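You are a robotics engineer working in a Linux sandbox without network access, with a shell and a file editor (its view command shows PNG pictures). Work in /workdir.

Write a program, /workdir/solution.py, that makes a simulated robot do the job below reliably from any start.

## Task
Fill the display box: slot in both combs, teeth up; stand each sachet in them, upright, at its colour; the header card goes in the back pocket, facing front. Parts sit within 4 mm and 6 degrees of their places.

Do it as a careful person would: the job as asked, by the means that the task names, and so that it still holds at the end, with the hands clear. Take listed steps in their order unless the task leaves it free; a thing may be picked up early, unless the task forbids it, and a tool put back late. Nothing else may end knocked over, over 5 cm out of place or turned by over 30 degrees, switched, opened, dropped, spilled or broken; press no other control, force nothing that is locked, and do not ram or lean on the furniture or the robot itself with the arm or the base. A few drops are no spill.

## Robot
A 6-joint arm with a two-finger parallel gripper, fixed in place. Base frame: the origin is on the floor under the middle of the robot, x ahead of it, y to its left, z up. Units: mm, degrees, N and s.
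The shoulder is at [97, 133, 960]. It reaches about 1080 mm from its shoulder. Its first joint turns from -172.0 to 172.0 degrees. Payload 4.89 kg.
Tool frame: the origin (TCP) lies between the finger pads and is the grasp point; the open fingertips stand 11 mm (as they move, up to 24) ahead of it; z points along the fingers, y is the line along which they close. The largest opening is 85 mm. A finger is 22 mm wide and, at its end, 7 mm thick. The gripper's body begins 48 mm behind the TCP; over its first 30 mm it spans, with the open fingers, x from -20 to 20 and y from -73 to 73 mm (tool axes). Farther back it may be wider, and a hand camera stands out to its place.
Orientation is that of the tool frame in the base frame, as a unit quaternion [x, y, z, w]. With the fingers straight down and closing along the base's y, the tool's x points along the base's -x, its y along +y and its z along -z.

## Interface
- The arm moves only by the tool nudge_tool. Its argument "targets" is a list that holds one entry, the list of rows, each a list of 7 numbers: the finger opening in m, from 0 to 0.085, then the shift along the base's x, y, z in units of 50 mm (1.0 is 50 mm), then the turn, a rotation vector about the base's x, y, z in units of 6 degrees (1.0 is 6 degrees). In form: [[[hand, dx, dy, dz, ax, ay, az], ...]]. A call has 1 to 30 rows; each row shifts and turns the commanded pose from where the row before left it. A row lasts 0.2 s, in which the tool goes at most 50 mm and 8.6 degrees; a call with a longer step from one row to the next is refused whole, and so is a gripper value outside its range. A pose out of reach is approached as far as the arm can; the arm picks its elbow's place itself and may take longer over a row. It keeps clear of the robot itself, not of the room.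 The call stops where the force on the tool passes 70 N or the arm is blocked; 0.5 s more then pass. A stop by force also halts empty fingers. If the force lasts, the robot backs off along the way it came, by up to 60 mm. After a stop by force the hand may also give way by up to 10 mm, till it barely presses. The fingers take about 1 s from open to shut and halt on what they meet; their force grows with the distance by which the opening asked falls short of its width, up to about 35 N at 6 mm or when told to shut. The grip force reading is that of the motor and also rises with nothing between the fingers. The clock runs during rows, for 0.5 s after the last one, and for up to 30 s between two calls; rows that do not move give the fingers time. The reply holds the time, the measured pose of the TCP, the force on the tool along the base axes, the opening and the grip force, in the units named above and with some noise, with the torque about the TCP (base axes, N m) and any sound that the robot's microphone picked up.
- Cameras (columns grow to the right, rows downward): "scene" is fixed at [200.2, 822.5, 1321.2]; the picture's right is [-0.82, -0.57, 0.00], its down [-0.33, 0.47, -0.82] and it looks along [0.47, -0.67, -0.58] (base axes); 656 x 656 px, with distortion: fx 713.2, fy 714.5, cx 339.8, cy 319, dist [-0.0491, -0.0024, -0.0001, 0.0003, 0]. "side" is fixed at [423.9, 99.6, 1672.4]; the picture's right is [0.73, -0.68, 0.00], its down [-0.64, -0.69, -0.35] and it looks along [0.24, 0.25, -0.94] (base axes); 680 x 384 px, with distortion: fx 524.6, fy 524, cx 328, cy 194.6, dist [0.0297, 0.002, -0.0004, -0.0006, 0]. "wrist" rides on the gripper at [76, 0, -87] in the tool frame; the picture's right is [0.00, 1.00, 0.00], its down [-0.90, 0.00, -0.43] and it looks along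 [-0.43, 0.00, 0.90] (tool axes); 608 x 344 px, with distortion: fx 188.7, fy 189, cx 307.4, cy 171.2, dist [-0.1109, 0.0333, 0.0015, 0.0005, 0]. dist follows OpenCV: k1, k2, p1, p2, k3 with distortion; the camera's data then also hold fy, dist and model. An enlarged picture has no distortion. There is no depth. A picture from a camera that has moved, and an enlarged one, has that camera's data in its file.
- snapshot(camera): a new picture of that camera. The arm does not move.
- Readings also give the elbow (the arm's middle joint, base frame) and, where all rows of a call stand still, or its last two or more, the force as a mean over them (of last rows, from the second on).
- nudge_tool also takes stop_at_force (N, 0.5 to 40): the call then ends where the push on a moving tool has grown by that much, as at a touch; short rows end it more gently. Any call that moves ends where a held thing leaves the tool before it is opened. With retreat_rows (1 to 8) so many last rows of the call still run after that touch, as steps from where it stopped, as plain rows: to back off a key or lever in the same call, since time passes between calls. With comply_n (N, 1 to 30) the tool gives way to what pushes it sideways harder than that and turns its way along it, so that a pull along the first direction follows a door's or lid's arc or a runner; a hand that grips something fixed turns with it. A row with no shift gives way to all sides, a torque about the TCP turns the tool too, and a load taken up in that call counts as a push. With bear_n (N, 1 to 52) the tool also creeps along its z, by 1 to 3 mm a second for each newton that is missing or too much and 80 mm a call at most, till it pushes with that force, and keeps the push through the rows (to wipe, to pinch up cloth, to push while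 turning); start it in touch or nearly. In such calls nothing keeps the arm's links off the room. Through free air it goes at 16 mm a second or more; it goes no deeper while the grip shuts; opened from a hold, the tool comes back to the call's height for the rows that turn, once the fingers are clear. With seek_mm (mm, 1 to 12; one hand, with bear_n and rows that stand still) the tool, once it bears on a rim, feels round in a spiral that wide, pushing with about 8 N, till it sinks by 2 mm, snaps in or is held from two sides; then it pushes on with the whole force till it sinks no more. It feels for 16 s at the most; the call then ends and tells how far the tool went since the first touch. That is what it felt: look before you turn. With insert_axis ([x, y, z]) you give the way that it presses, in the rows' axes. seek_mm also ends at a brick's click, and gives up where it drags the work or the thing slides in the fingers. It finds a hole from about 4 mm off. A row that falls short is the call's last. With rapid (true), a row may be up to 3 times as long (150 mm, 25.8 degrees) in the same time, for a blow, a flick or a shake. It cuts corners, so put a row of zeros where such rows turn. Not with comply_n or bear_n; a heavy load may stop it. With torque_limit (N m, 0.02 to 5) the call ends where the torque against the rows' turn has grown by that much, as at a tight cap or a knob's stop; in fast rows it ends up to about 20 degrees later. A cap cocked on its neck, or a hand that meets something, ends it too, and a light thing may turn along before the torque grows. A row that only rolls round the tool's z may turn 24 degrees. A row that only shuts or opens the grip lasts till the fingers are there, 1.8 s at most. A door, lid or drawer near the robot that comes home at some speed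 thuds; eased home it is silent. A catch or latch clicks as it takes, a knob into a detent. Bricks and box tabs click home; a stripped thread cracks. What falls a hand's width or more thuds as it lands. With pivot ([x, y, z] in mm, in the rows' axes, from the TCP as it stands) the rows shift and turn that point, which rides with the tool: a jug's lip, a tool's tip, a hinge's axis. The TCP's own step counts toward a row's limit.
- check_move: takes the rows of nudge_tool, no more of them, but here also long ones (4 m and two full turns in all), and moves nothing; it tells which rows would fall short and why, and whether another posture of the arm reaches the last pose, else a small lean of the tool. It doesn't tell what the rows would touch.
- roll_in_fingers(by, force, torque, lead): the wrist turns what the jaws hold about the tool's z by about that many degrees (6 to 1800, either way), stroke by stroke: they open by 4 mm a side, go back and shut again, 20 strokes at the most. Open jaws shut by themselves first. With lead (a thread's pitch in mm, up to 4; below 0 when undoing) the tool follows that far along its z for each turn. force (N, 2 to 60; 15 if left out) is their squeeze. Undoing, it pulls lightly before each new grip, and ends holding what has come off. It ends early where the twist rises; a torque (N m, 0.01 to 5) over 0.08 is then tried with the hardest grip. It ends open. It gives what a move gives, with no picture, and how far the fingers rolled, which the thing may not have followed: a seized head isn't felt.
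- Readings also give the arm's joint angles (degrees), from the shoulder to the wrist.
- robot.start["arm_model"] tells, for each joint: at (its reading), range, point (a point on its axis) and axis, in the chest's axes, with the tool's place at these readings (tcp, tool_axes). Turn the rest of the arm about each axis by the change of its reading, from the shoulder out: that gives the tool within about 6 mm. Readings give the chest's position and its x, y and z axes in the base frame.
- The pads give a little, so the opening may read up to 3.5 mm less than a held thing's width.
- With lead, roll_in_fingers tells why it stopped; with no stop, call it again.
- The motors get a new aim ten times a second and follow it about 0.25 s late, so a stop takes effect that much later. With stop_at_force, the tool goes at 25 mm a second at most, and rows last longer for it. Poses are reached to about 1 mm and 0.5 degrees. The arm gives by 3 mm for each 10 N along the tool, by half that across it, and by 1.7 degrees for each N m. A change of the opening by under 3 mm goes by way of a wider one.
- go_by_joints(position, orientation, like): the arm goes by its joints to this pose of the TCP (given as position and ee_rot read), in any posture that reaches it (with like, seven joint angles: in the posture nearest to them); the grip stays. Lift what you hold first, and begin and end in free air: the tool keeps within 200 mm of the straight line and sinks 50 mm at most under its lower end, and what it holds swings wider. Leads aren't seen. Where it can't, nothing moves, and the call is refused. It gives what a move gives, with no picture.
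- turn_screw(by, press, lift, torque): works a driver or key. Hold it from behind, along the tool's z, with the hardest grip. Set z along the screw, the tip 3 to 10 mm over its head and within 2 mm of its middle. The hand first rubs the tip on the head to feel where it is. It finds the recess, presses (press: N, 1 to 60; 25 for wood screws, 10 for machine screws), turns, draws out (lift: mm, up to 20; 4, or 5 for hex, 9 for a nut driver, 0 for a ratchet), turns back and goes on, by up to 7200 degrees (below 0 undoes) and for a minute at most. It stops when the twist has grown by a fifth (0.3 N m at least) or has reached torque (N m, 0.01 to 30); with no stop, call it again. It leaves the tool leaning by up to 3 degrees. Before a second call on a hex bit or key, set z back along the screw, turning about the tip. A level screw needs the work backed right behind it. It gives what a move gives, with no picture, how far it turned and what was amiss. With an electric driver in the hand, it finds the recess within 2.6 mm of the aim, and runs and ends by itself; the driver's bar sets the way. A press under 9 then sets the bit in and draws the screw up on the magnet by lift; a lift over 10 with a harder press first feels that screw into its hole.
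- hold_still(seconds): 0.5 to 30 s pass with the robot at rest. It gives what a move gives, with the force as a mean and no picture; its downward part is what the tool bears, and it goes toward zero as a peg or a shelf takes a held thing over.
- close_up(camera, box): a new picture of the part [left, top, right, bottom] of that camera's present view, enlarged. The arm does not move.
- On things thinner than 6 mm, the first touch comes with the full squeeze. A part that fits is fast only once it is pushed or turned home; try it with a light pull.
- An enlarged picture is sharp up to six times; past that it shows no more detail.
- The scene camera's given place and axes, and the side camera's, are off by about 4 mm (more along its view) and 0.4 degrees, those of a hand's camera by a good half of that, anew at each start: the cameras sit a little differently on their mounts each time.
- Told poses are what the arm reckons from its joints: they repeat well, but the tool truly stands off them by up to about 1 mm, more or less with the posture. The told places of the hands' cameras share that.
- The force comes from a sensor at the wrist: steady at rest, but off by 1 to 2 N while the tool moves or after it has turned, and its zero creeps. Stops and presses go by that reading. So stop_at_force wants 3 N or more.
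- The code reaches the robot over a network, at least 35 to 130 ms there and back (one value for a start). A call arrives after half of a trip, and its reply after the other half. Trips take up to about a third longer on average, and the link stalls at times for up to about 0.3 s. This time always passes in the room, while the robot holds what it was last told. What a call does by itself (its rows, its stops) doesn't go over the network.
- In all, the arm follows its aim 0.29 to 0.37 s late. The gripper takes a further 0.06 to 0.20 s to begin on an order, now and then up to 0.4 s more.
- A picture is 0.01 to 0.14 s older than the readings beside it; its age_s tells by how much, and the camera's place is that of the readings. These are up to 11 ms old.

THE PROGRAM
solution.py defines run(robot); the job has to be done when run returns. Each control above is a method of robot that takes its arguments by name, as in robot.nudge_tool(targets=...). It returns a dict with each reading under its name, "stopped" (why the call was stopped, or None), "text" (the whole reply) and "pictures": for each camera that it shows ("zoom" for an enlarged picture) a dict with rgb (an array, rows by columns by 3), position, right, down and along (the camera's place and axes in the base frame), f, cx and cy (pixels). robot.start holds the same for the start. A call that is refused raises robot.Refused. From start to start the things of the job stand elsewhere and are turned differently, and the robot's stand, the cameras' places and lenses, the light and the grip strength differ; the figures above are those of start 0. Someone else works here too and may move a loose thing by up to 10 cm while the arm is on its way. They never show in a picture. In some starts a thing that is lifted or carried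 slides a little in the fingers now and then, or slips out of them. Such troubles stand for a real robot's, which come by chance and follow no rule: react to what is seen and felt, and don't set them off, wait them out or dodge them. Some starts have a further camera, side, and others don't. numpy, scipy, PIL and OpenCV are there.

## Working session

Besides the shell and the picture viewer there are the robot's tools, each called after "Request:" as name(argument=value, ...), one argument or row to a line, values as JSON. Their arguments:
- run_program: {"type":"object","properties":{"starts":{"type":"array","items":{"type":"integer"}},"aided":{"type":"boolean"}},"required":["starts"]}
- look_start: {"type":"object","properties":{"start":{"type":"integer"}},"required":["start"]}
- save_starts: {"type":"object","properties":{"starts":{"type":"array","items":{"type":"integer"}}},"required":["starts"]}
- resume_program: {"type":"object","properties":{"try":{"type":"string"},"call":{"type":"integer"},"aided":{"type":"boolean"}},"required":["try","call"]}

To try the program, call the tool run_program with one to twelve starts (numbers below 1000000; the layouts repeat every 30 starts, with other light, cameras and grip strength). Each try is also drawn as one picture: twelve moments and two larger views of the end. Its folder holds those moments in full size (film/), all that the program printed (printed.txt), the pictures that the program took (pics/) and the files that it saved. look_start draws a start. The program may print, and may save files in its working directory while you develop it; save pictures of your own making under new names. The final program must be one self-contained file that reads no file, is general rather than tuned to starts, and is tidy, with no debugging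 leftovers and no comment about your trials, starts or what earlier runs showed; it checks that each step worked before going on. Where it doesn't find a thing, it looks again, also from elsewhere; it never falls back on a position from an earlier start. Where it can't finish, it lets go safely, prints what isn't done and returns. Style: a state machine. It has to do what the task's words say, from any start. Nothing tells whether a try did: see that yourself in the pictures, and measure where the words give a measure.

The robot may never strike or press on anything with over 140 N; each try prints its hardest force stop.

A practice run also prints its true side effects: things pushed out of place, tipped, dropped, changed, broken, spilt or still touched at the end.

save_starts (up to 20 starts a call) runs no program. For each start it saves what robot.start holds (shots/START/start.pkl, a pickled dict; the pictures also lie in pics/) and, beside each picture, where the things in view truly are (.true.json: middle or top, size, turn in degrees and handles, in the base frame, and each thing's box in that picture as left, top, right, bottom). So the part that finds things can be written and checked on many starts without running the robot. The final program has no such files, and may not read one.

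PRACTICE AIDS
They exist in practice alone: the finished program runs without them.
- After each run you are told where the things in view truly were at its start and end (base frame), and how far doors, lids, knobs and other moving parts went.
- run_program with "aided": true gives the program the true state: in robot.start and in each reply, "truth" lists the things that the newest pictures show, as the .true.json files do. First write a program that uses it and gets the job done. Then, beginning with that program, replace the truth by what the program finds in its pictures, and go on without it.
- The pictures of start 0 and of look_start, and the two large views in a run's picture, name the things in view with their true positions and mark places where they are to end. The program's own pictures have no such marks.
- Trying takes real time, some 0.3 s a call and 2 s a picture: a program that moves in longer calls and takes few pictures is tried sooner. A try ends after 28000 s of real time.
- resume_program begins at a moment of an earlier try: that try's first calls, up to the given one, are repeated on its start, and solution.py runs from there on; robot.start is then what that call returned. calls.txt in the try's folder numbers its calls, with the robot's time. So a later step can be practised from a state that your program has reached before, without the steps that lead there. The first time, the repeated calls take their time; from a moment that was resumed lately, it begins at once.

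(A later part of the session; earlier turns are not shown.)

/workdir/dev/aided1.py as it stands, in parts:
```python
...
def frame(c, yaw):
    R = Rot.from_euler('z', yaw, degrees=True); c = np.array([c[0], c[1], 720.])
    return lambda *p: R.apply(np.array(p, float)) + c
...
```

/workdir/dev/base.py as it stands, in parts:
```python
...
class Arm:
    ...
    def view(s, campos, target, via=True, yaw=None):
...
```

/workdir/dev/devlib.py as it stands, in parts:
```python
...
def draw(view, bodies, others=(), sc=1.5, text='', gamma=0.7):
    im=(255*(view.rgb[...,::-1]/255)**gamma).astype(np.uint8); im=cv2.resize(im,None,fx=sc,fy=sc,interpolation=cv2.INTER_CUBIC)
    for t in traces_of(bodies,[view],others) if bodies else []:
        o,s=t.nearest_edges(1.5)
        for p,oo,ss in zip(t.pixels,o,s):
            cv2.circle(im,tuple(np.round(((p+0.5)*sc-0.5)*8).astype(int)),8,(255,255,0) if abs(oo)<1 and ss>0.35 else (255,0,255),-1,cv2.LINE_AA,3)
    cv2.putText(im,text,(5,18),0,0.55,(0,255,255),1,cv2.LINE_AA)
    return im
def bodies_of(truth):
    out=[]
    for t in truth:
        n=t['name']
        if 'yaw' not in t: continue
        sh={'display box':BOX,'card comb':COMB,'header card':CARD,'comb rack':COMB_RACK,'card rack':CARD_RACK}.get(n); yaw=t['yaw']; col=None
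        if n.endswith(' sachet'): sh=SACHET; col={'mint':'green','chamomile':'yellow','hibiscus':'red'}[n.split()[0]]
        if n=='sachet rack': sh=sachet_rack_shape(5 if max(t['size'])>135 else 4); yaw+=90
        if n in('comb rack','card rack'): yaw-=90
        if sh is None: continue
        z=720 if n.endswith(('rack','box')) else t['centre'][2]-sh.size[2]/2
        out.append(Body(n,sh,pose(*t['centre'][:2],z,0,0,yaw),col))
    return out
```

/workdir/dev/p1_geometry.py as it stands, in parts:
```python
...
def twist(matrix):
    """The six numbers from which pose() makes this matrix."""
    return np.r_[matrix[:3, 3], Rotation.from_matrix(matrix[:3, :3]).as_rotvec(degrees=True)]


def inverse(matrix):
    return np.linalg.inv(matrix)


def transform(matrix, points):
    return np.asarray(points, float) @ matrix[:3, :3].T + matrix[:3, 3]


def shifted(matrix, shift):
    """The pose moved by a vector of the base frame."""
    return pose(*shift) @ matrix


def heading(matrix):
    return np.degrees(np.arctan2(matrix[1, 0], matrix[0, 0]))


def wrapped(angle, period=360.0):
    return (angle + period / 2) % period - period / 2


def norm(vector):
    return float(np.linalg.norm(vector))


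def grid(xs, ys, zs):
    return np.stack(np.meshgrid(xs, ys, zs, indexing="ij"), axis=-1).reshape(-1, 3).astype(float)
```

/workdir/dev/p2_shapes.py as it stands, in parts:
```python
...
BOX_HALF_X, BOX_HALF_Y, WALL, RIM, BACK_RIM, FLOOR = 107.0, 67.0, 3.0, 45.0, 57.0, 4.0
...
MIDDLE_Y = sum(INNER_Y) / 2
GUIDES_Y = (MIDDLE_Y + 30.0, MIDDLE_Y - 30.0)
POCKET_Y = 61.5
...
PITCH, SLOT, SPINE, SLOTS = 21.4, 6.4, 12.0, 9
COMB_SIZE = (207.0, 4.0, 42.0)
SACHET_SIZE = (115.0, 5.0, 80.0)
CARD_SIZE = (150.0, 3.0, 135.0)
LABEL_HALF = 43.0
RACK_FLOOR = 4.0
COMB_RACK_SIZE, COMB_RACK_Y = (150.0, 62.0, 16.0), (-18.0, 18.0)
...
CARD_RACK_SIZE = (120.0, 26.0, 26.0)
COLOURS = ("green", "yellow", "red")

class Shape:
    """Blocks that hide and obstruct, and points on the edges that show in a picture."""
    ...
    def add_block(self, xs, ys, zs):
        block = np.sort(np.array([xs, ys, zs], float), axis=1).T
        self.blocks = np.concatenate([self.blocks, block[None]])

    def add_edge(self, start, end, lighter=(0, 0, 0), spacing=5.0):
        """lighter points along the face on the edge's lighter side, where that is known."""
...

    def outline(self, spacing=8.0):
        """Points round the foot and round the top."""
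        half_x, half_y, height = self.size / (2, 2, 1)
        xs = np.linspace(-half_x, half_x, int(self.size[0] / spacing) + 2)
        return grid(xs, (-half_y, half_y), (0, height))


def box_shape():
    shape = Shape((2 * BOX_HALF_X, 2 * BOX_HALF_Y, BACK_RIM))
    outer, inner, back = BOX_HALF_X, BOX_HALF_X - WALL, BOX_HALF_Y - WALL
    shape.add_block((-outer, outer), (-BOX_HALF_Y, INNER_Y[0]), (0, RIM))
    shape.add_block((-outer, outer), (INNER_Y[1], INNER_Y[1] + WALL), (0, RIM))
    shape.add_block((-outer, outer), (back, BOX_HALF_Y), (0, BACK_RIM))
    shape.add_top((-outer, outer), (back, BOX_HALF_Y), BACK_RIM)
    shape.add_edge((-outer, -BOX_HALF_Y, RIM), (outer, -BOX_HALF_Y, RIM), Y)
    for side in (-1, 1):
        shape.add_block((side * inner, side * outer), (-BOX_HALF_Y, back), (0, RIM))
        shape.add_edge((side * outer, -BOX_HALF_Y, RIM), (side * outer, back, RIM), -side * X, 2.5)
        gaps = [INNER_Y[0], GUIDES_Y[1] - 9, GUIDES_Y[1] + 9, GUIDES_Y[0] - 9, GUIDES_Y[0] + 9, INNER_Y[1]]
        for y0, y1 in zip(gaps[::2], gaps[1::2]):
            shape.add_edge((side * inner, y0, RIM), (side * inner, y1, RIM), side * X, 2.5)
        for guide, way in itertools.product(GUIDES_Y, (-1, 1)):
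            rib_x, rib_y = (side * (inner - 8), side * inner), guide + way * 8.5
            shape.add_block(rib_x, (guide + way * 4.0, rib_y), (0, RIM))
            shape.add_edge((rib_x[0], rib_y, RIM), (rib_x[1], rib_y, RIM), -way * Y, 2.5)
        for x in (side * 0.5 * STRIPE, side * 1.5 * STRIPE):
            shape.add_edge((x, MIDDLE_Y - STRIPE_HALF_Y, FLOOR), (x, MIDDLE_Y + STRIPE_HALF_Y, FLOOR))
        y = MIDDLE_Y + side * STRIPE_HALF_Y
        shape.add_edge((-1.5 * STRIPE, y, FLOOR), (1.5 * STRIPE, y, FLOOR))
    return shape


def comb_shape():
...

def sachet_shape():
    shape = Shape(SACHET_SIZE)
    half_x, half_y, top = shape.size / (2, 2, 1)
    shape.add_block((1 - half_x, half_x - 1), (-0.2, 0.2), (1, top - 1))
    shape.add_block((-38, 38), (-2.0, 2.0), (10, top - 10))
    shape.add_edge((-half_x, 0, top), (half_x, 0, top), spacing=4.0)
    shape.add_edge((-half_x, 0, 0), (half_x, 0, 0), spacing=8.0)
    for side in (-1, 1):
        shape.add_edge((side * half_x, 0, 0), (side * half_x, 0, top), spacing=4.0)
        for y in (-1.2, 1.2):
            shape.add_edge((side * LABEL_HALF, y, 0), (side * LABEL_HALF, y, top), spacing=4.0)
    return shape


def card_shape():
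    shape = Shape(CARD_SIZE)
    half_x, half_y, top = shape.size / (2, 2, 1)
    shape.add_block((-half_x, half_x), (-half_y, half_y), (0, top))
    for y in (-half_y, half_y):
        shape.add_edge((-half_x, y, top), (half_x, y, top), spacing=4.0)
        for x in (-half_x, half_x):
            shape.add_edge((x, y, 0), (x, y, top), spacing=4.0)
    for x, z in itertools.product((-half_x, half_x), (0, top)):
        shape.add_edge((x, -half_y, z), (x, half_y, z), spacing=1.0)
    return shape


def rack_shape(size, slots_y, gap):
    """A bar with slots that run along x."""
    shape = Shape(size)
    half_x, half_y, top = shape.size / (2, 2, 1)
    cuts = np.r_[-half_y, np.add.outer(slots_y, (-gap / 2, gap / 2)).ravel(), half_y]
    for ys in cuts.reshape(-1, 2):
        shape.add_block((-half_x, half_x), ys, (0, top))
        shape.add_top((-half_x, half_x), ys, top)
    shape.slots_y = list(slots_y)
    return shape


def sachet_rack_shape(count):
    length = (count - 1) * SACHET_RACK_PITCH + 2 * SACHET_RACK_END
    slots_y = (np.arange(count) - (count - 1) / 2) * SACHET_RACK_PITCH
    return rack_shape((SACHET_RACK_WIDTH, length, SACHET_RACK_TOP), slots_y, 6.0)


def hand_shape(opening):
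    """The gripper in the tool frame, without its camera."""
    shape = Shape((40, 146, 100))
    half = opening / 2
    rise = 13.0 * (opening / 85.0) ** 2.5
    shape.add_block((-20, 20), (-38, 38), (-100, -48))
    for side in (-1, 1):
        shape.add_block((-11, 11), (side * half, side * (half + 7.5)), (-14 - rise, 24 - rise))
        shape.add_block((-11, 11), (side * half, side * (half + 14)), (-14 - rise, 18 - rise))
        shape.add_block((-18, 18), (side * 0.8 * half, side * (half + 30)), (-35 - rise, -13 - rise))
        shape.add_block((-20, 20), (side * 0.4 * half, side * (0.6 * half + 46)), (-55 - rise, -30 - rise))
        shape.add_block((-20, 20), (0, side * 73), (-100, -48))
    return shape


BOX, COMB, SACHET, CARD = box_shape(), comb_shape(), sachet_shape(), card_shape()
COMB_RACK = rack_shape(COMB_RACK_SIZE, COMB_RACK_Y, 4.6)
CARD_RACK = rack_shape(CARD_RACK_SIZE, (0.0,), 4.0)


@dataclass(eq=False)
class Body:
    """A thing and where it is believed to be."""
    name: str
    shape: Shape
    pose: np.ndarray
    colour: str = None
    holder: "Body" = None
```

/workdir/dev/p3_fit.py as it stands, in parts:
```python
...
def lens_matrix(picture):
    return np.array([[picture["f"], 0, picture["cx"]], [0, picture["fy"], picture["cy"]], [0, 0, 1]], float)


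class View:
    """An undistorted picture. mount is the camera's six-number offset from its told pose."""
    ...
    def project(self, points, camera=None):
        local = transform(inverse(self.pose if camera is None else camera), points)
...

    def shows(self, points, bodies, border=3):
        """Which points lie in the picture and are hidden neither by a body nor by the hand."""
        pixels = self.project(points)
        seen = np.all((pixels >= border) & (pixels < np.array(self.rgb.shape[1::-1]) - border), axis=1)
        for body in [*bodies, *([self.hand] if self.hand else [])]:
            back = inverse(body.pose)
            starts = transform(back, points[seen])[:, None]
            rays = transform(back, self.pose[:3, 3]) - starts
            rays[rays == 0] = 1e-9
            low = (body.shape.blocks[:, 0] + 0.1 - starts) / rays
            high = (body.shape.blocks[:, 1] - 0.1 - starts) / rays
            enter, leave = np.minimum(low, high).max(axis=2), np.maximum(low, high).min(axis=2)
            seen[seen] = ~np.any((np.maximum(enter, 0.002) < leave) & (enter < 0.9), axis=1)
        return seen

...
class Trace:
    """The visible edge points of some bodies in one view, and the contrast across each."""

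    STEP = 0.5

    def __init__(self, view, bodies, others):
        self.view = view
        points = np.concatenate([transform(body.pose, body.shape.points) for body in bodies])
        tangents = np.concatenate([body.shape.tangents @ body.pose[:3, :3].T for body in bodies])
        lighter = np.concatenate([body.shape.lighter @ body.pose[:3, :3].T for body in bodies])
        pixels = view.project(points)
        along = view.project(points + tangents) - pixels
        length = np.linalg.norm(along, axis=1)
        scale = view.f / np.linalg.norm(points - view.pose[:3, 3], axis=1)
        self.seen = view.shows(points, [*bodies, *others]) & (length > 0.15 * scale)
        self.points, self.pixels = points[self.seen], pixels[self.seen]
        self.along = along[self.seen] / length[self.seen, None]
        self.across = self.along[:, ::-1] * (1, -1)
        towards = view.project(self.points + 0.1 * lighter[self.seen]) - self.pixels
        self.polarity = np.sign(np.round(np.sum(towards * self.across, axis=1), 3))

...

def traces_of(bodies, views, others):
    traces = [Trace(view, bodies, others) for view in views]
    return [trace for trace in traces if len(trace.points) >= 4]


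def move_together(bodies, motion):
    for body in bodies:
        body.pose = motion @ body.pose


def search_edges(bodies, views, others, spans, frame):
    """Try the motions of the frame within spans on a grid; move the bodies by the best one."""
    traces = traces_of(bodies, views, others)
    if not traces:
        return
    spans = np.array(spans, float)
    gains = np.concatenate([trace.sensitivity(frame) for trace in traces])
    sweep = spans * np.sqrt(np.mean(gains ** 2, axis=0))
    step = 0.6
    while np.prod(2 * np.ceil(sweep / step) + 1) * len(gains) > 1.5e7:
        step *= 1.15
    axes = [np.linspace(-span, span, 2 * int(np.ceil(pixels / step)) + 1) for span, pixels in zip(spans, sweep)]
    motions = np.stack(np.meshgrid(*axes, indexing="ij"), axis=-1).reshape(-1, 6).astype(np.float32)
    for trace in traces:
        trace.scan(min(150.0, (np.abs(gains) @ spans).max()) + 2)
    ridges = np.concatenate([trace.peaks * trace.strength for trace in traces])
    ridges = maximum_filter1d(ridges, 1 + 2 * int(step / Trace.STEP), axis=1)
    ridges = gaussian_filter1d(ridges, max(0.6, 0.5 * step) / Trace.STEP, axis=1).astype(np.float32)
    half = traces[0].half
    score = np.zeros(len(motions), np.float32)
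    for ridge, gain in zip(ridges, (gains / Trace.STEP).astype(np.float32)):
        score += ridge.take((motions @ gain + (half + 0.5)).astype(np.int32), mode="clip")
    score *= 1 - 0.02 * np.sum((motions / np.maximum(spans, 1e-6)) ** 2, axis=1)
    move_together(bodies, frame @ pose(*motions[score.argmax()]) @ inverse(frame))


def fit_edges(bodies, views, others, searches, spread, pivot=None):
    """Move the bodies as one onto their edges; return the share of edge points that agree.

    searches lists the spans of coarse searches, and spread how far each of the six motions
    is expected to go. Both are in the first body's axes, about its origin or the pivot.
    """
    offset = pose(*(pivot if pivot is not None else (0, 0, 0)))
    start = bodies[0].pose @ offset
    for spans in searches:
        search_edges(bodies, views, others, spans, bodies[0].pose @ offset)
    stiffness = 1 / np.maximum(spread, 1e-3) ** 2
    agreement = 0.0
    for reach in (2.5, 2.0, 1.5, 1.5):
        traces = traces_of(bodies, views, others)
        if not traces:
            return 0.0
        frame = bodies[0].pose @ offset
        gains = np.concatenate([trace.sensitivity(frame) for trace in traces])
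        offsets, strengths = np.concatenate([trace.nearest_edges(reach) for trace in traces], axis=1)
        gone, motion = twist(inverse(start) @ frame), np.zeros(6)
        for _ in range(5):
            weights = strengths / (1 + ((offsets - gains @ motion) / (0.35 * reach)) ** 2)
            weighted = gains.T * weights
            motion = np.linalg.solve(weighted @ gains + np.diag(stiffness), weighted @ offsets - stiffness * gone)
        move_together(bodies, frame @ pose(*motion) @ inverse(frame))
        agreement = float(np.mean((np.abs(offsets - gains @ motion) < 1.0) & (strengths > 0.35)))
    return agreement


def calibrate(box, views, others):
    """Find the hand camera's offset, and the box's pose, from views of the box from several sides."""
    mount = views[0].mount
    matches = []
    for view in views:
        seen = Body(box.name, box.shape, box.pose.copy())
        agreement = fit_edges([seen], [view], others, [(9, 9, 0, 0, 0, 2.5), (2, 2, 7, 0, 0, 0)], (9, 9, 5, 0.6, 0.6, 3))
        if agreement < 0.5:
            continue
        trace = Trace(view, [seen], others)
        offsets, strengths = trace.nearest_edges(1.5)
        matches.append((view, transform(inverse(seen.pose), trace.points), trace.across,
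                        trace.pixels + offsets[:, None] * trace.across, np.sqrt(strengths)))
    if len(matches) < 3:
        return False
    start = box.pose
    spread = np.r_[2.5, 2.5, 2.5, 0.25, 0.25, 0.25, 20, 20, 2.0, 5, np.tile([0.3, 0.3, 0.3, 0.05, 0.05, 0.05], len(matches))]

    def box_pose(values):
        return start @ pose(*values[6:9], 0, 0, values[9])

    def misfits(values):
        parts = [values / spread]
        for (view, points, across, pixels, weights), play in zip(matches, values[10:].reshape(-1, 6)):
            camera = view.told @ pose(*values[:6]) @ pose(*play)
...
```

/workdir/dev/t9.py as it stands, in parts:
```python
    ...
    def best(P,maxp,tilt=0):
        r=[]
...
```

```bash
cd /workdir/dev; python3 - <<'EOF'
s=open('p2_shapes.py').read()
a=s.index("def rack_shape("); b=s.index("def hand_shape(")
s=s[:a]+s[b:]
a=s.index("def hand_shape(")
s=s[:a]+'''def hand_shape(opening):
    """The gripper in the tool frame: its body, then each finger from the tip back."""
    shape = Shape((40, 146, 100))
    half, rise = opening / 2, 13.0 * (opening / 85.0) ** 2.5
    shape.add_block((-20, 20), (-73, 73), (-100, -48))
    for side in (-1, 1):
        shape.add_block((-11, 11), (side * half, side * (half + 7.5)), (-14 - rise, 24 - rise))
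        shape.add_block((-11, 11), (side * half, side * (half + 14)), (-14 - rise, 18 - rise))
        shape.add_block((-18, 18), (side * 0.8 * half, side * (half + 30)), (-35 - rise, -13 - rise))
        shape.add_block((-20, 20), (side * 0.4 * half, side * (0.6 * half + 46)), (-55 - rise, -30 - rise))
    return shape


def wrist_shape():
    """What stands behind the fingers: knuckles, body, camera and the arm's last link."""
    shape = Shape((150, 146, 290))
    shape.add_block((-14, 14), (-40, 40), (-35, -17))
    shape.add_block((-20, 20), (-73, 73), (-78, -38))
    shape.add_block((-45, 45), (-45, 45), (-290, -78))
    shape.add_block((-57, 100), (-20, 20), (-115, -75))
    return shape


BOX, COMB, SACHET, CARD = box_shape(), comb_shape(), sachet_shape(), card_shape()


class Body:
    """A thing and where it is believed to be. It rides along with its holder, if it has one."""

    def __init__(self, name, shape, matrix, colour=None):
        self.name, self.shape, self.colour = name, shape, colour
        self.holder, self.local = None, matrix

    @property
    def pose(self):
        return self.local if self.holder is None else self.holder.pose @ self.local

    @pose.setter
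    def pose(self, matrix):
        self.local = matrix if self.holder is None else inverse(self.holder.pose) @ matrix

    def attach(self, holder):
        matrix, self.holder = self.pose, holder
        self.pose = matrix

    def corners(self):
        half_x, half_y, height = self.shape.size / (2, 2, 1)
        return transform(self.pose, grid((-half_x, half_x), (-half_y, half_y), (0, height)))

    def distance(self, points):
        """From the nearest of the points to the block that encloses the thing."""
        local = transform(inverse(self.pose), points) - self.shape.size * (0, 0, 0.5)
        return np.linalg.norm(np.maximum(np.abs(local) - self.shape.size / 2, 0), axis=-1).min()


'''
a=s.index("    def outline("); b=s.index("def box_shape")
s=s[:a]+'''    def skin(self, spacing=10.0):
        """Points on the faces of the blocks."""
        clouds = []
        for low, high in self.blocks:
            points = grid(*(np.linspace(a, b, int((b - a) / spacing) + 2) for a, b in zip(low, high)))
            clouds.append(points[np.any((points == low) | (points == high), axis=1)])
        return np.concatenate(clouds)


'''+s[b:]
a=s.index("RACK_FLOOR ="); b=s.index("COLOURS =")
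s=s[:a]+"RACK_FLOOR, RACK_TOP = 4.0, 28.0\n"+s[b:]
a=s.index("def sachet_shape"); b=s.index("def hand_shape(")
s=s[:a]+'''def sachet_shape():
    shape = Shape(SACHET_SIZE)
    half_x, _, top = shape.size / (2, 2, 1)
    shape.add_block((1 - half_x, half_x - 1), (-0.2, 0.2), (1, top - 1))
    shape.add_block((-38, 38), (-2, 2), (10, top - 10))
    shape.add_edge((-half_x, 0, top), (half_x, 0, top), spacing=4.0)
    for side in (-1, 1):
        shape.add_edge((side * half_x, 0, RACK_TOP), (side * half_x, 0, top), spacing=4.0)
        for y in (-1.0, 1.0):
            shape.add_edge((side * LABEL_HALF, y, RACK_TOP), (side * LABEL_HALF, y, top), spacing=4.0)
    return shape


def card_shape():
    shape = Shape(CARD_SIZE)
    half_x, half_y, top = shape.size / (2, 2, 1)
    shape.add_block((-half_x, half_x), (-half_y, half_y), (0, top))
    for y in (-half_y, half_y):
        shape.add_edge((-half_x, y, top), (half_x, y, top), spacing=4.0)
        for x in (-half_x, half_x):
            shape.add_edge((x, y, RACK_TOP), (x, y, top), spacing=4.0)
    return shape


'''+s[b:]
open('p2_shapes.py','w').write(s)

s=open('p3_fit.py').read()
s=s.replace('''    """The visible edge points of some bodies in one view, and the contrast across each."""''','''    """The visible edge points of a body in one view, and the contrast across each."""''')
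a=s.index("    def __init__(self, view, bodies, others):"); b=s.index("        pixels = view.project(points)\n        along")
s=s[:a]+'''    def __init__(self, view, body, others):
        self.view = view
        points = transform(body.pose, body.shape.points)
        tangents, lighter = body.shape.tangents @ body.pose[:3, :3].T, body.shape.lighter @ body.pose[:3, :3].T
'''+s[b:]
s=s.replace("view.shows(points, [*bodies, *others]) &","view.shows(points, {body, *others}) &")
s=s.replace('''def traces_of(bodies, views, others):
    traces = [Trace(view, bodies, others) for view in views]''','''def traces_of(body, views, others):
    traces = [Trace(view, body, others) for view in views]''')
a=s.index("def move_together"); b=s.index("def search_edges")
s=s[:a]+s[b:]
s=s.replace("def search_edges(bodies,","def search_edges(body,").replace("move the bodies by the best one","move the body by the best one").replace("traces_of(bodies,","traces_of(body,")
s=s.replace("move_together(bodies, frame @ pose(*motions[score.argmax()]) @ inverse(frame))","body.pose = frame @ pose(*motions[score.argmax()]) @ inverse(frame) @ body.pose")
s=s.replace("move_together(bodies, frame @ pose(*motion) @ inverse(frame))","body.pose = frame @ pose(*motion) @ inverse(offset)")
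s=s.replace("def fit_edges(bodies, views, others, searches, spread, pivot=None):","def fit_edges(body, views, others, searches, spread):")
s=s.replace("Move the bodies as one onto their edges; return","Move the body onto its edges; return").replace("Both are in the first body's axes, about its origin or the pivot.","Both are in the body's axes, about the middle of its top.")
s=s.replace("offset = pose(*(pivot if pivot is not None else (0, 0, 0)))","offset = pose(z=body.shape.size[2])")
s=s.replace("bodies[0].pose","body.pose").replace("search_edges(bodies,","search_edges(body,")
s=s.replace("fit_edges([seen], [view]","fit_edges(seen, [view]").replace("Trace(view, [seen], others)","Trace(view, seen, others)")
s=s.replace("spread = np.r_[2.5, 2.5, 2.5, 0.25, 0.25, 0.25, 20, 20, 2.0, 5,","spread = np.r_[2.5, 2.5, 2.5, 0.25, 0.25, 0.25, 20, 20, 10, 5,")
open('p3_fit.py','w').write(s)

s=open('devlib.py').read()
s=s.replace("for t in traces_of(bodies,[view],others) if bodies else []:","for t in [t for b in bodies for t in traces_of(b,[view],[*bodies,*others])]:")
s=s.replace(",'comb rack':COMB_RACK,'card rack':CARD_RACK}","}").replace("        if n=='sachet rack': sh=sachet_rack_shape(5 if max(t['size'])>135 else 4); yaw+=90\n","").replace("        if n in('comb rack','card rack'): yaw-=90\n","")
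open('devlib.py','w').write(s)
EOF
cat > p5_arm.py <<'EOF'
# ---------------------------------------------------------------- the arm

SHOULDER, WRIST_LENGTH, WRIST_OFFSET, WRIST_LINK = np.array([60.0, 0.0, 960.0]), 242.0, 133.0, 100.0
MAX_STRETCH, MAX_ROLL = 806.0, 165.0
FINGERTIP = 24.0
DOWN = pose(ry=180)
WRIST_SKIN = wrist_shape().skin(12.0)


class Mishap(Exception):
    """A step did not go as planned."""


def pointing(yaw, pitch=0.0):
    """Fingers down, the camera looking along yaw; pitch swings the fingers that way too."""
    return pose(rz=yaw) @ pose(ry=-pitch) @ DOWN


def bearing(point):
    return np.degrees(np.arctan2(point[1] - SHOULDER[1], point[0] - SHOULDER[0]))


def posture(tool):
    """How far upper arm and forearm stretch for this pose, and the first and last joint's angles."""
    wrist = tool[:3, 3] - WRIST_LENGTH * tool[:3, 2] - SHOULDER
    first = np.arctan2(wrist[1], wrist[0]) - np.arcsin(min(1.0, WRIST_OFFSET / norm(wrist[:2])))
    side = np.array([-np.sin(first), np.cos(first), 0.0])
    link = np.cross(tool[:3, 2], side)
    link /= norm(link)
    last = np.arctan2(link @ tool[:3, 1], -link @ tool[:3, 0])
    return norm(wrist - WRIST_OFFSET * side - WRIST_LINK * link), np.degrees(first), np.degrees(last)


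def tool_angles(tool):
    """Yaw, pitch and roll from fingers down; yaw is counted the way the last joint has to turn."""
    angles = Rotation.from_matrix((tool @ DOWN)[:3, :3]).as_euler("ZYX", degrees=True)
    _, first, last = posture(tool)
    angles[0] = first - last + wrapped(angles[0] - first + last)
    return angles


def between(start, end, step):
    """Poses on the way from start to end, at most step mm and 7 degrees apart."""
    first, last = tool_angles(start), tool_angles(end)
    count = int(max(norm(end[:3, 3] - start[:3, 3]) / step, norm(last - first) / 7.0)) + 1
    poses = []
    for share in np.arange(1, count + 1) / count:
        matrix = pose(*(start[:3, 3] + share * (end[:3, 3] - start[:3, 3])))
        matrix[:3, :3] = Rotation.from_euler("ZYX", first + share * (last - first), degrees=True).as_matrix()
        poses.append(matrix @ DOWN)
    return poses


def leaned(tool, pivot, limit, axis=None):
    """The pose, leaned towards the robot about a level axis just enough to be reached, or None."""
    across = pose(rz=bearing(pivot))[:3, 0] @ [Y, -X, Z]
    axis = -across if axis is None else -np.sign(axis @ across) * axis
    for angle in np.arange(0, limit + 0.01, 0.5):
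        candidate = pose(*pivot, *(angle * axis)) @ pose(*-pivot) @ tool
        stretch, _, last = posture(candidate)
        if stretch <= MAX_STRETCH:
            return candidate if abs(last) <= MAX_ROLL else None
    return None


class Arm:
    """Moves the tool to poses of the base frame, and takes pictures with the hand camera."""

    def __init__(self, robot):
        self.robot, self.reading = robot, robot.start
        self.lens = robot.start["pictures"]["wrist"]
        self.camera = inverse(self.pose) @ View(self.lens).told
        self.mount = np.zeros(6)
        self.opening = 85.0

    @property
    def pose(self):
        matrix = pose(*self.reading["position"])
        matrix[:3, :3] = Rotation.from_quat(self.reading["ee_rot"]).as_matrix()
        return matrix

    @property
    def width(self):
        return self.reading["gripper_width"]

    def move(self, *targets, step=40.0, touch=None, rest=0):
        """Go through the poses. With touch (N), stop at a contact and return whether there was one."""
        poses = [self.pose]
        for target in targets:
            poses += between(poses[-1], target, step)
        poses += poses[-1:] * rest
        rows = [[self.opening / 1000, *(b[:3, 3] - a[:3, 3]) / 50, *twist(b @ inverse(a))[3:] / 6]
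                for a, b in zip(poses, poses[1:])]
        options = {"stop_at_force": touch} if touch else {}
        for first in range(0, len(rows), 30):
            self.reading = self.robot.nudge_tool(targets=[np.array(rows[first:first + 30]).tolist()], **options)
            stopped = self.reading["stopped"]
            if touch and stopped and "as much as was asked" in stopped:
                return True
            if stopped:
                raise Mishap(stopped)
        if norm(self.pose[:3, 3] - poses[-1][:3, 3]) > 6.0:
            raise Mishap("the arm fell short of its aim")
        return False

    def settle(self, target, point, tolerance=0.35):
        """Correct the pose until a point of the tool frame is plumb with where the target has it."""
        for _ in range(4):
            miss = transform(target, point) - transform(self.pose, point)
            turned = norm(twist(inverse(target) @ self.pose)[3:]) > 0.45
            if norm(miss[:2]) < tolerance and not turned:
                return
            self.move(target if turned else shifted(self.pose, miss), rest=1)

    def set_fingers(self, opening):
        self.opening = opening
        self.move(rest=3)

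    def look(self, points, border=15.0):
        """An enlarged picture that just holds the points."""
        height, width = self.lens["rgb"].shape[:2]
        local = transform(inverse(self.pose @ self.camera), points)
        rays = np.c_[np.clip(local[:, :2] / np.maximum(local[:, 2:], 10.0), -1.7, 1.7), np.ones(len(local))]
        pixels = cv2.projectPoints(rays, np.zeros(3), np.zeros(3), lens_matrix(self.lens),
                                   np.array(self.lens["dist"], float))[0][:, 0]
        low, high = np.clip([pixels.min(axis=0) - border, pixels.max(axis=0) + border], 0, (width, height))
        half = np.clip(np.max((high - low) / (width, height)), 0.3, 1.0) * np.array([width, height]) / 2
        middle = np.clip((low + high) / 2, half, (width, height) - half)
        reply = self.robot.close_up(camera="wrist", box=np.round(np.r_[middle - half, middle + half]).astype(int).tolist())
        return View(reply["pictures"]["zoom"], self.mount, Body("hand", hand_shape(self.width), self.pose))


def clearance(tools, points, bodies):
    """The least gap between the bodies and some points of the tool frame, over several poses."""
    cloud = np.concatenate([transform(tool, points) for tool in tools])
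    cloud = cloud[cloud[:, 2] < max((body.corners()[:, 2].max() for body in bodies), default=0) + 30]
    return min((body.distance(cloud) for body in bodies if len(cloud)), default=30.0)


def route(start, goal, points, bodies):
    """Waypoints from start to goal that lift the points of the tool frame clear over the bodies."""
    wanted = min(22.0, 0.8 * clearance([start, goal], points, bodies))
    for height in max(start[2, 3], goal[2, 3]) + np.arange(0, 260, 15):
        over = [shifted(tool, (height - tool[2, 3]) * Z) for tool in (start, goal)]
        over = [tool if height - end[2, 3] < 1 else leaned(tool, tool[:3, 3] - 100 * Z, 30)
                for tool, end in zip(over, (start, goal))]
        if over[0] is None or over[1] is None:
            continue
        way = [start, *over, goal]
        tools = [tool for a, b in zip(way, way[1:]) for tool in between(a, b, 10.0)]
        if clearance(tools, points, bodies) >= wanted:
            return [b for a, b in zip(way, way[1:]) if not np.allclose(a, b)]
    raise Mishap("there is no free way for the hand")


EOF
cat > p6_plan.py <<'EOF'
# ---------------------------------------------------------------- how each part is handled

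@dataclass(frozen=True)
class Kind:
    """How to handle a kind of part. Heights are those of its foot over the foot of the box."""
    width: float                # between the shut fingers
    opening: float              # of the fingers as they come down round it
    holds: tuple                # where along it the fingers may take it
    depth: float                # of the grasp point under its top
    max_pitch: float            # of the hand, within the part's plane
    side_step: float            # of the camera, to see its face
    lifted: float               # clear of its rack and its neighbours
    high: float                 # clear of all that is in the box before it
    hover: float                # just over the mouth of its slot
    mouth: float
    seat: float
    max_lean: float = 0.0       # out of its plane, which its rack and its slot leave room for


KINDS = {
    COMB: Kind(4.0, 22.0, tuple(PITCH * np.arange(-3, 4)), 1.0, 45, 0.0, 68.0, 85.0, 60.0, RIM, FLOOR),
    SACHET: Kind(5.0, 22.0, (-15.0, 0.0, 15.0), 3.0, 35, 45.0, 104.0, 118.0, 66.0, FLOOR + COMB_SIZE[2], FLOOR + SPINE),
    CARD: Kind(3.0, 30.0, (-55.0, -28.0, 0.0, 28.0, 55.0), 4.0, 50, 60.0, 48.0, 118.0, 70.0, RIM, FLOOR, 5.5),
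}
POCKET_PLAY = 1.4


@dataclass(eq=False)
class Place:
    """Where a part belongs, in the box's frame."""
    name: str
    shape: Shape
    local: np.ndarray
    colour: str = None

    def suits(self, part):
        return part.shape is self.shape and part.colour == self.colour


def places_in(box):
    places = [Place(f"{name} comb", COMB, pose(0, y, FLOOR)) for name, y in zip(("back", "front"), GUIDES_Y)]
    for slot in range(SLOTS):
        colour = box.colour[slot * len(box.colour) // SLOTS]
        local = pose((slot - (SLOTS - 1) / 2) * PITCH, MIDDLE_Y, KINDS[SACHET].seat, rz=90)
        places.append(Place(f"{colour} sachet in slot {slot + 1}", SACHET, local, colour))
    return places + [Place("header card", CARD, pose(0, POCKET_Y, FLOOR))]


def misplacement(part, target):
    """The shift of the part's middle from its place, in the place's axes, and the angle between them."""
    middle = pose(z=part.shape.size[2] / 2)
    turns = (0,) if part.shape is CARD else (0, 180)
    errors = [twist(inverse(target @ middle) @ part.pose @ middle @ pose(rz=turn)) for turn in turns]
    error = min(errors, key=lambda error: norm(error[3:]))
    return error[:3], norm(error[3:])


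def upright(part):
    """The part's pose once the fingers have righted it in its slot."""
    foot = transform(part.pose, (0, 0, 12)) - 12 * Z
    return pose(*foot, rz=heading(part.pose))


def holding(foot, height, grip, max_lean):
    """The tool pose that holds a part with its foot at a height over the pose foot, or None."""
    raised = shifted(foot, height * Z)
    return leaned(raised @ grip, raised[:3, 3], max_lean, raised[:3, 0])


def lean_of(matrix):
    return np.degrees(np.arccos(np.clip(matrix[2, 2], -1, 1)))


def picking(foot, grip, kind):
    """The tool poses with open fingers over the part, at the grasp, and with the part lifted."""
    lifted = holding(foot, kind.lifted - RACK_FLOOR, grip, 2 * kind.max_lean)
    grasp = holding(foot, 0, grip, kind.max_lean)
    return None if lifted is None or grasp is None else (grasp, lifted)


def placing(target, grip, kind):
    """The tool poses with the part high over its place, hovering, and as deep in as it is taken."""
    tools = [holding(target, height - kind.seat, grip, room * kind.max_lean)
             for height, room in ((kind.high, 2.0), (kind.hover, 1.3), (kind.mouth - 15.0, 1.0))]
    if any(tool is None for tool in tools):
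        return None
    lean = np.radians(lean_of(tools[2] @ inverse(grip)))
    depth = min(kind.mouth - kind.seat, POCKET_PLAY / max(np.tan(lean), 1e-3))
    return tools[0], tools[1], shifted(tools[2], (15.0 - depth) * Z)


def choose_grip(part, target, bodies):
    """The tool's pose in the part's frame, and the turn of the target, that suit both ends best."""
    kind, foot = KINDS[part.shape], upright(part)
    pitches = np.arange(-kind.max_pitch, kind.max_pitch + 1, 5)
    turns = (0,) if part.shape is CARD else (0, 180)
    options = []
    for hold, pitch, side in itertools.product(kind.holds, pitches, (0, 180)):
        grip = pose(hold, 0, part.shape.size[2] - kind.depth) @ pointing(side, pitch)
        pick = picking(foot, grip, kind)
        for turn in turns if pick else ():
            place = placing(target @ pose(rz=turn), grip, kind)
            if place:
                leans = sum(lean_of(tool @ inverse(grip)) for tool in (pick[0], place[2]))
                strain = max(posture(tool)[0] for tool in (*pick, *place)) - (MAX_STRETCH - 15)
                swing = abs(tool_angles(pick[0])[0] - tool_angles(place[2])[0])
                cost = max(-pitch, 1.5 * pitch) / 10 + abs(hold) / 25 + 2 * leans + max(strain, 0) / 8 + swing / 60
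                options.append((cost, grip, turn, [*pick, *place]))
    others = [body for body in bodies if body is not part]
    for _, grip, turn, tools in sorted(options, key=lambda option: option[0]):
        if clearance(tools, WRIST_SKIN, others) > 4.0:
            return grip, turn
    return None


EOF
```

```text
(no output)
```

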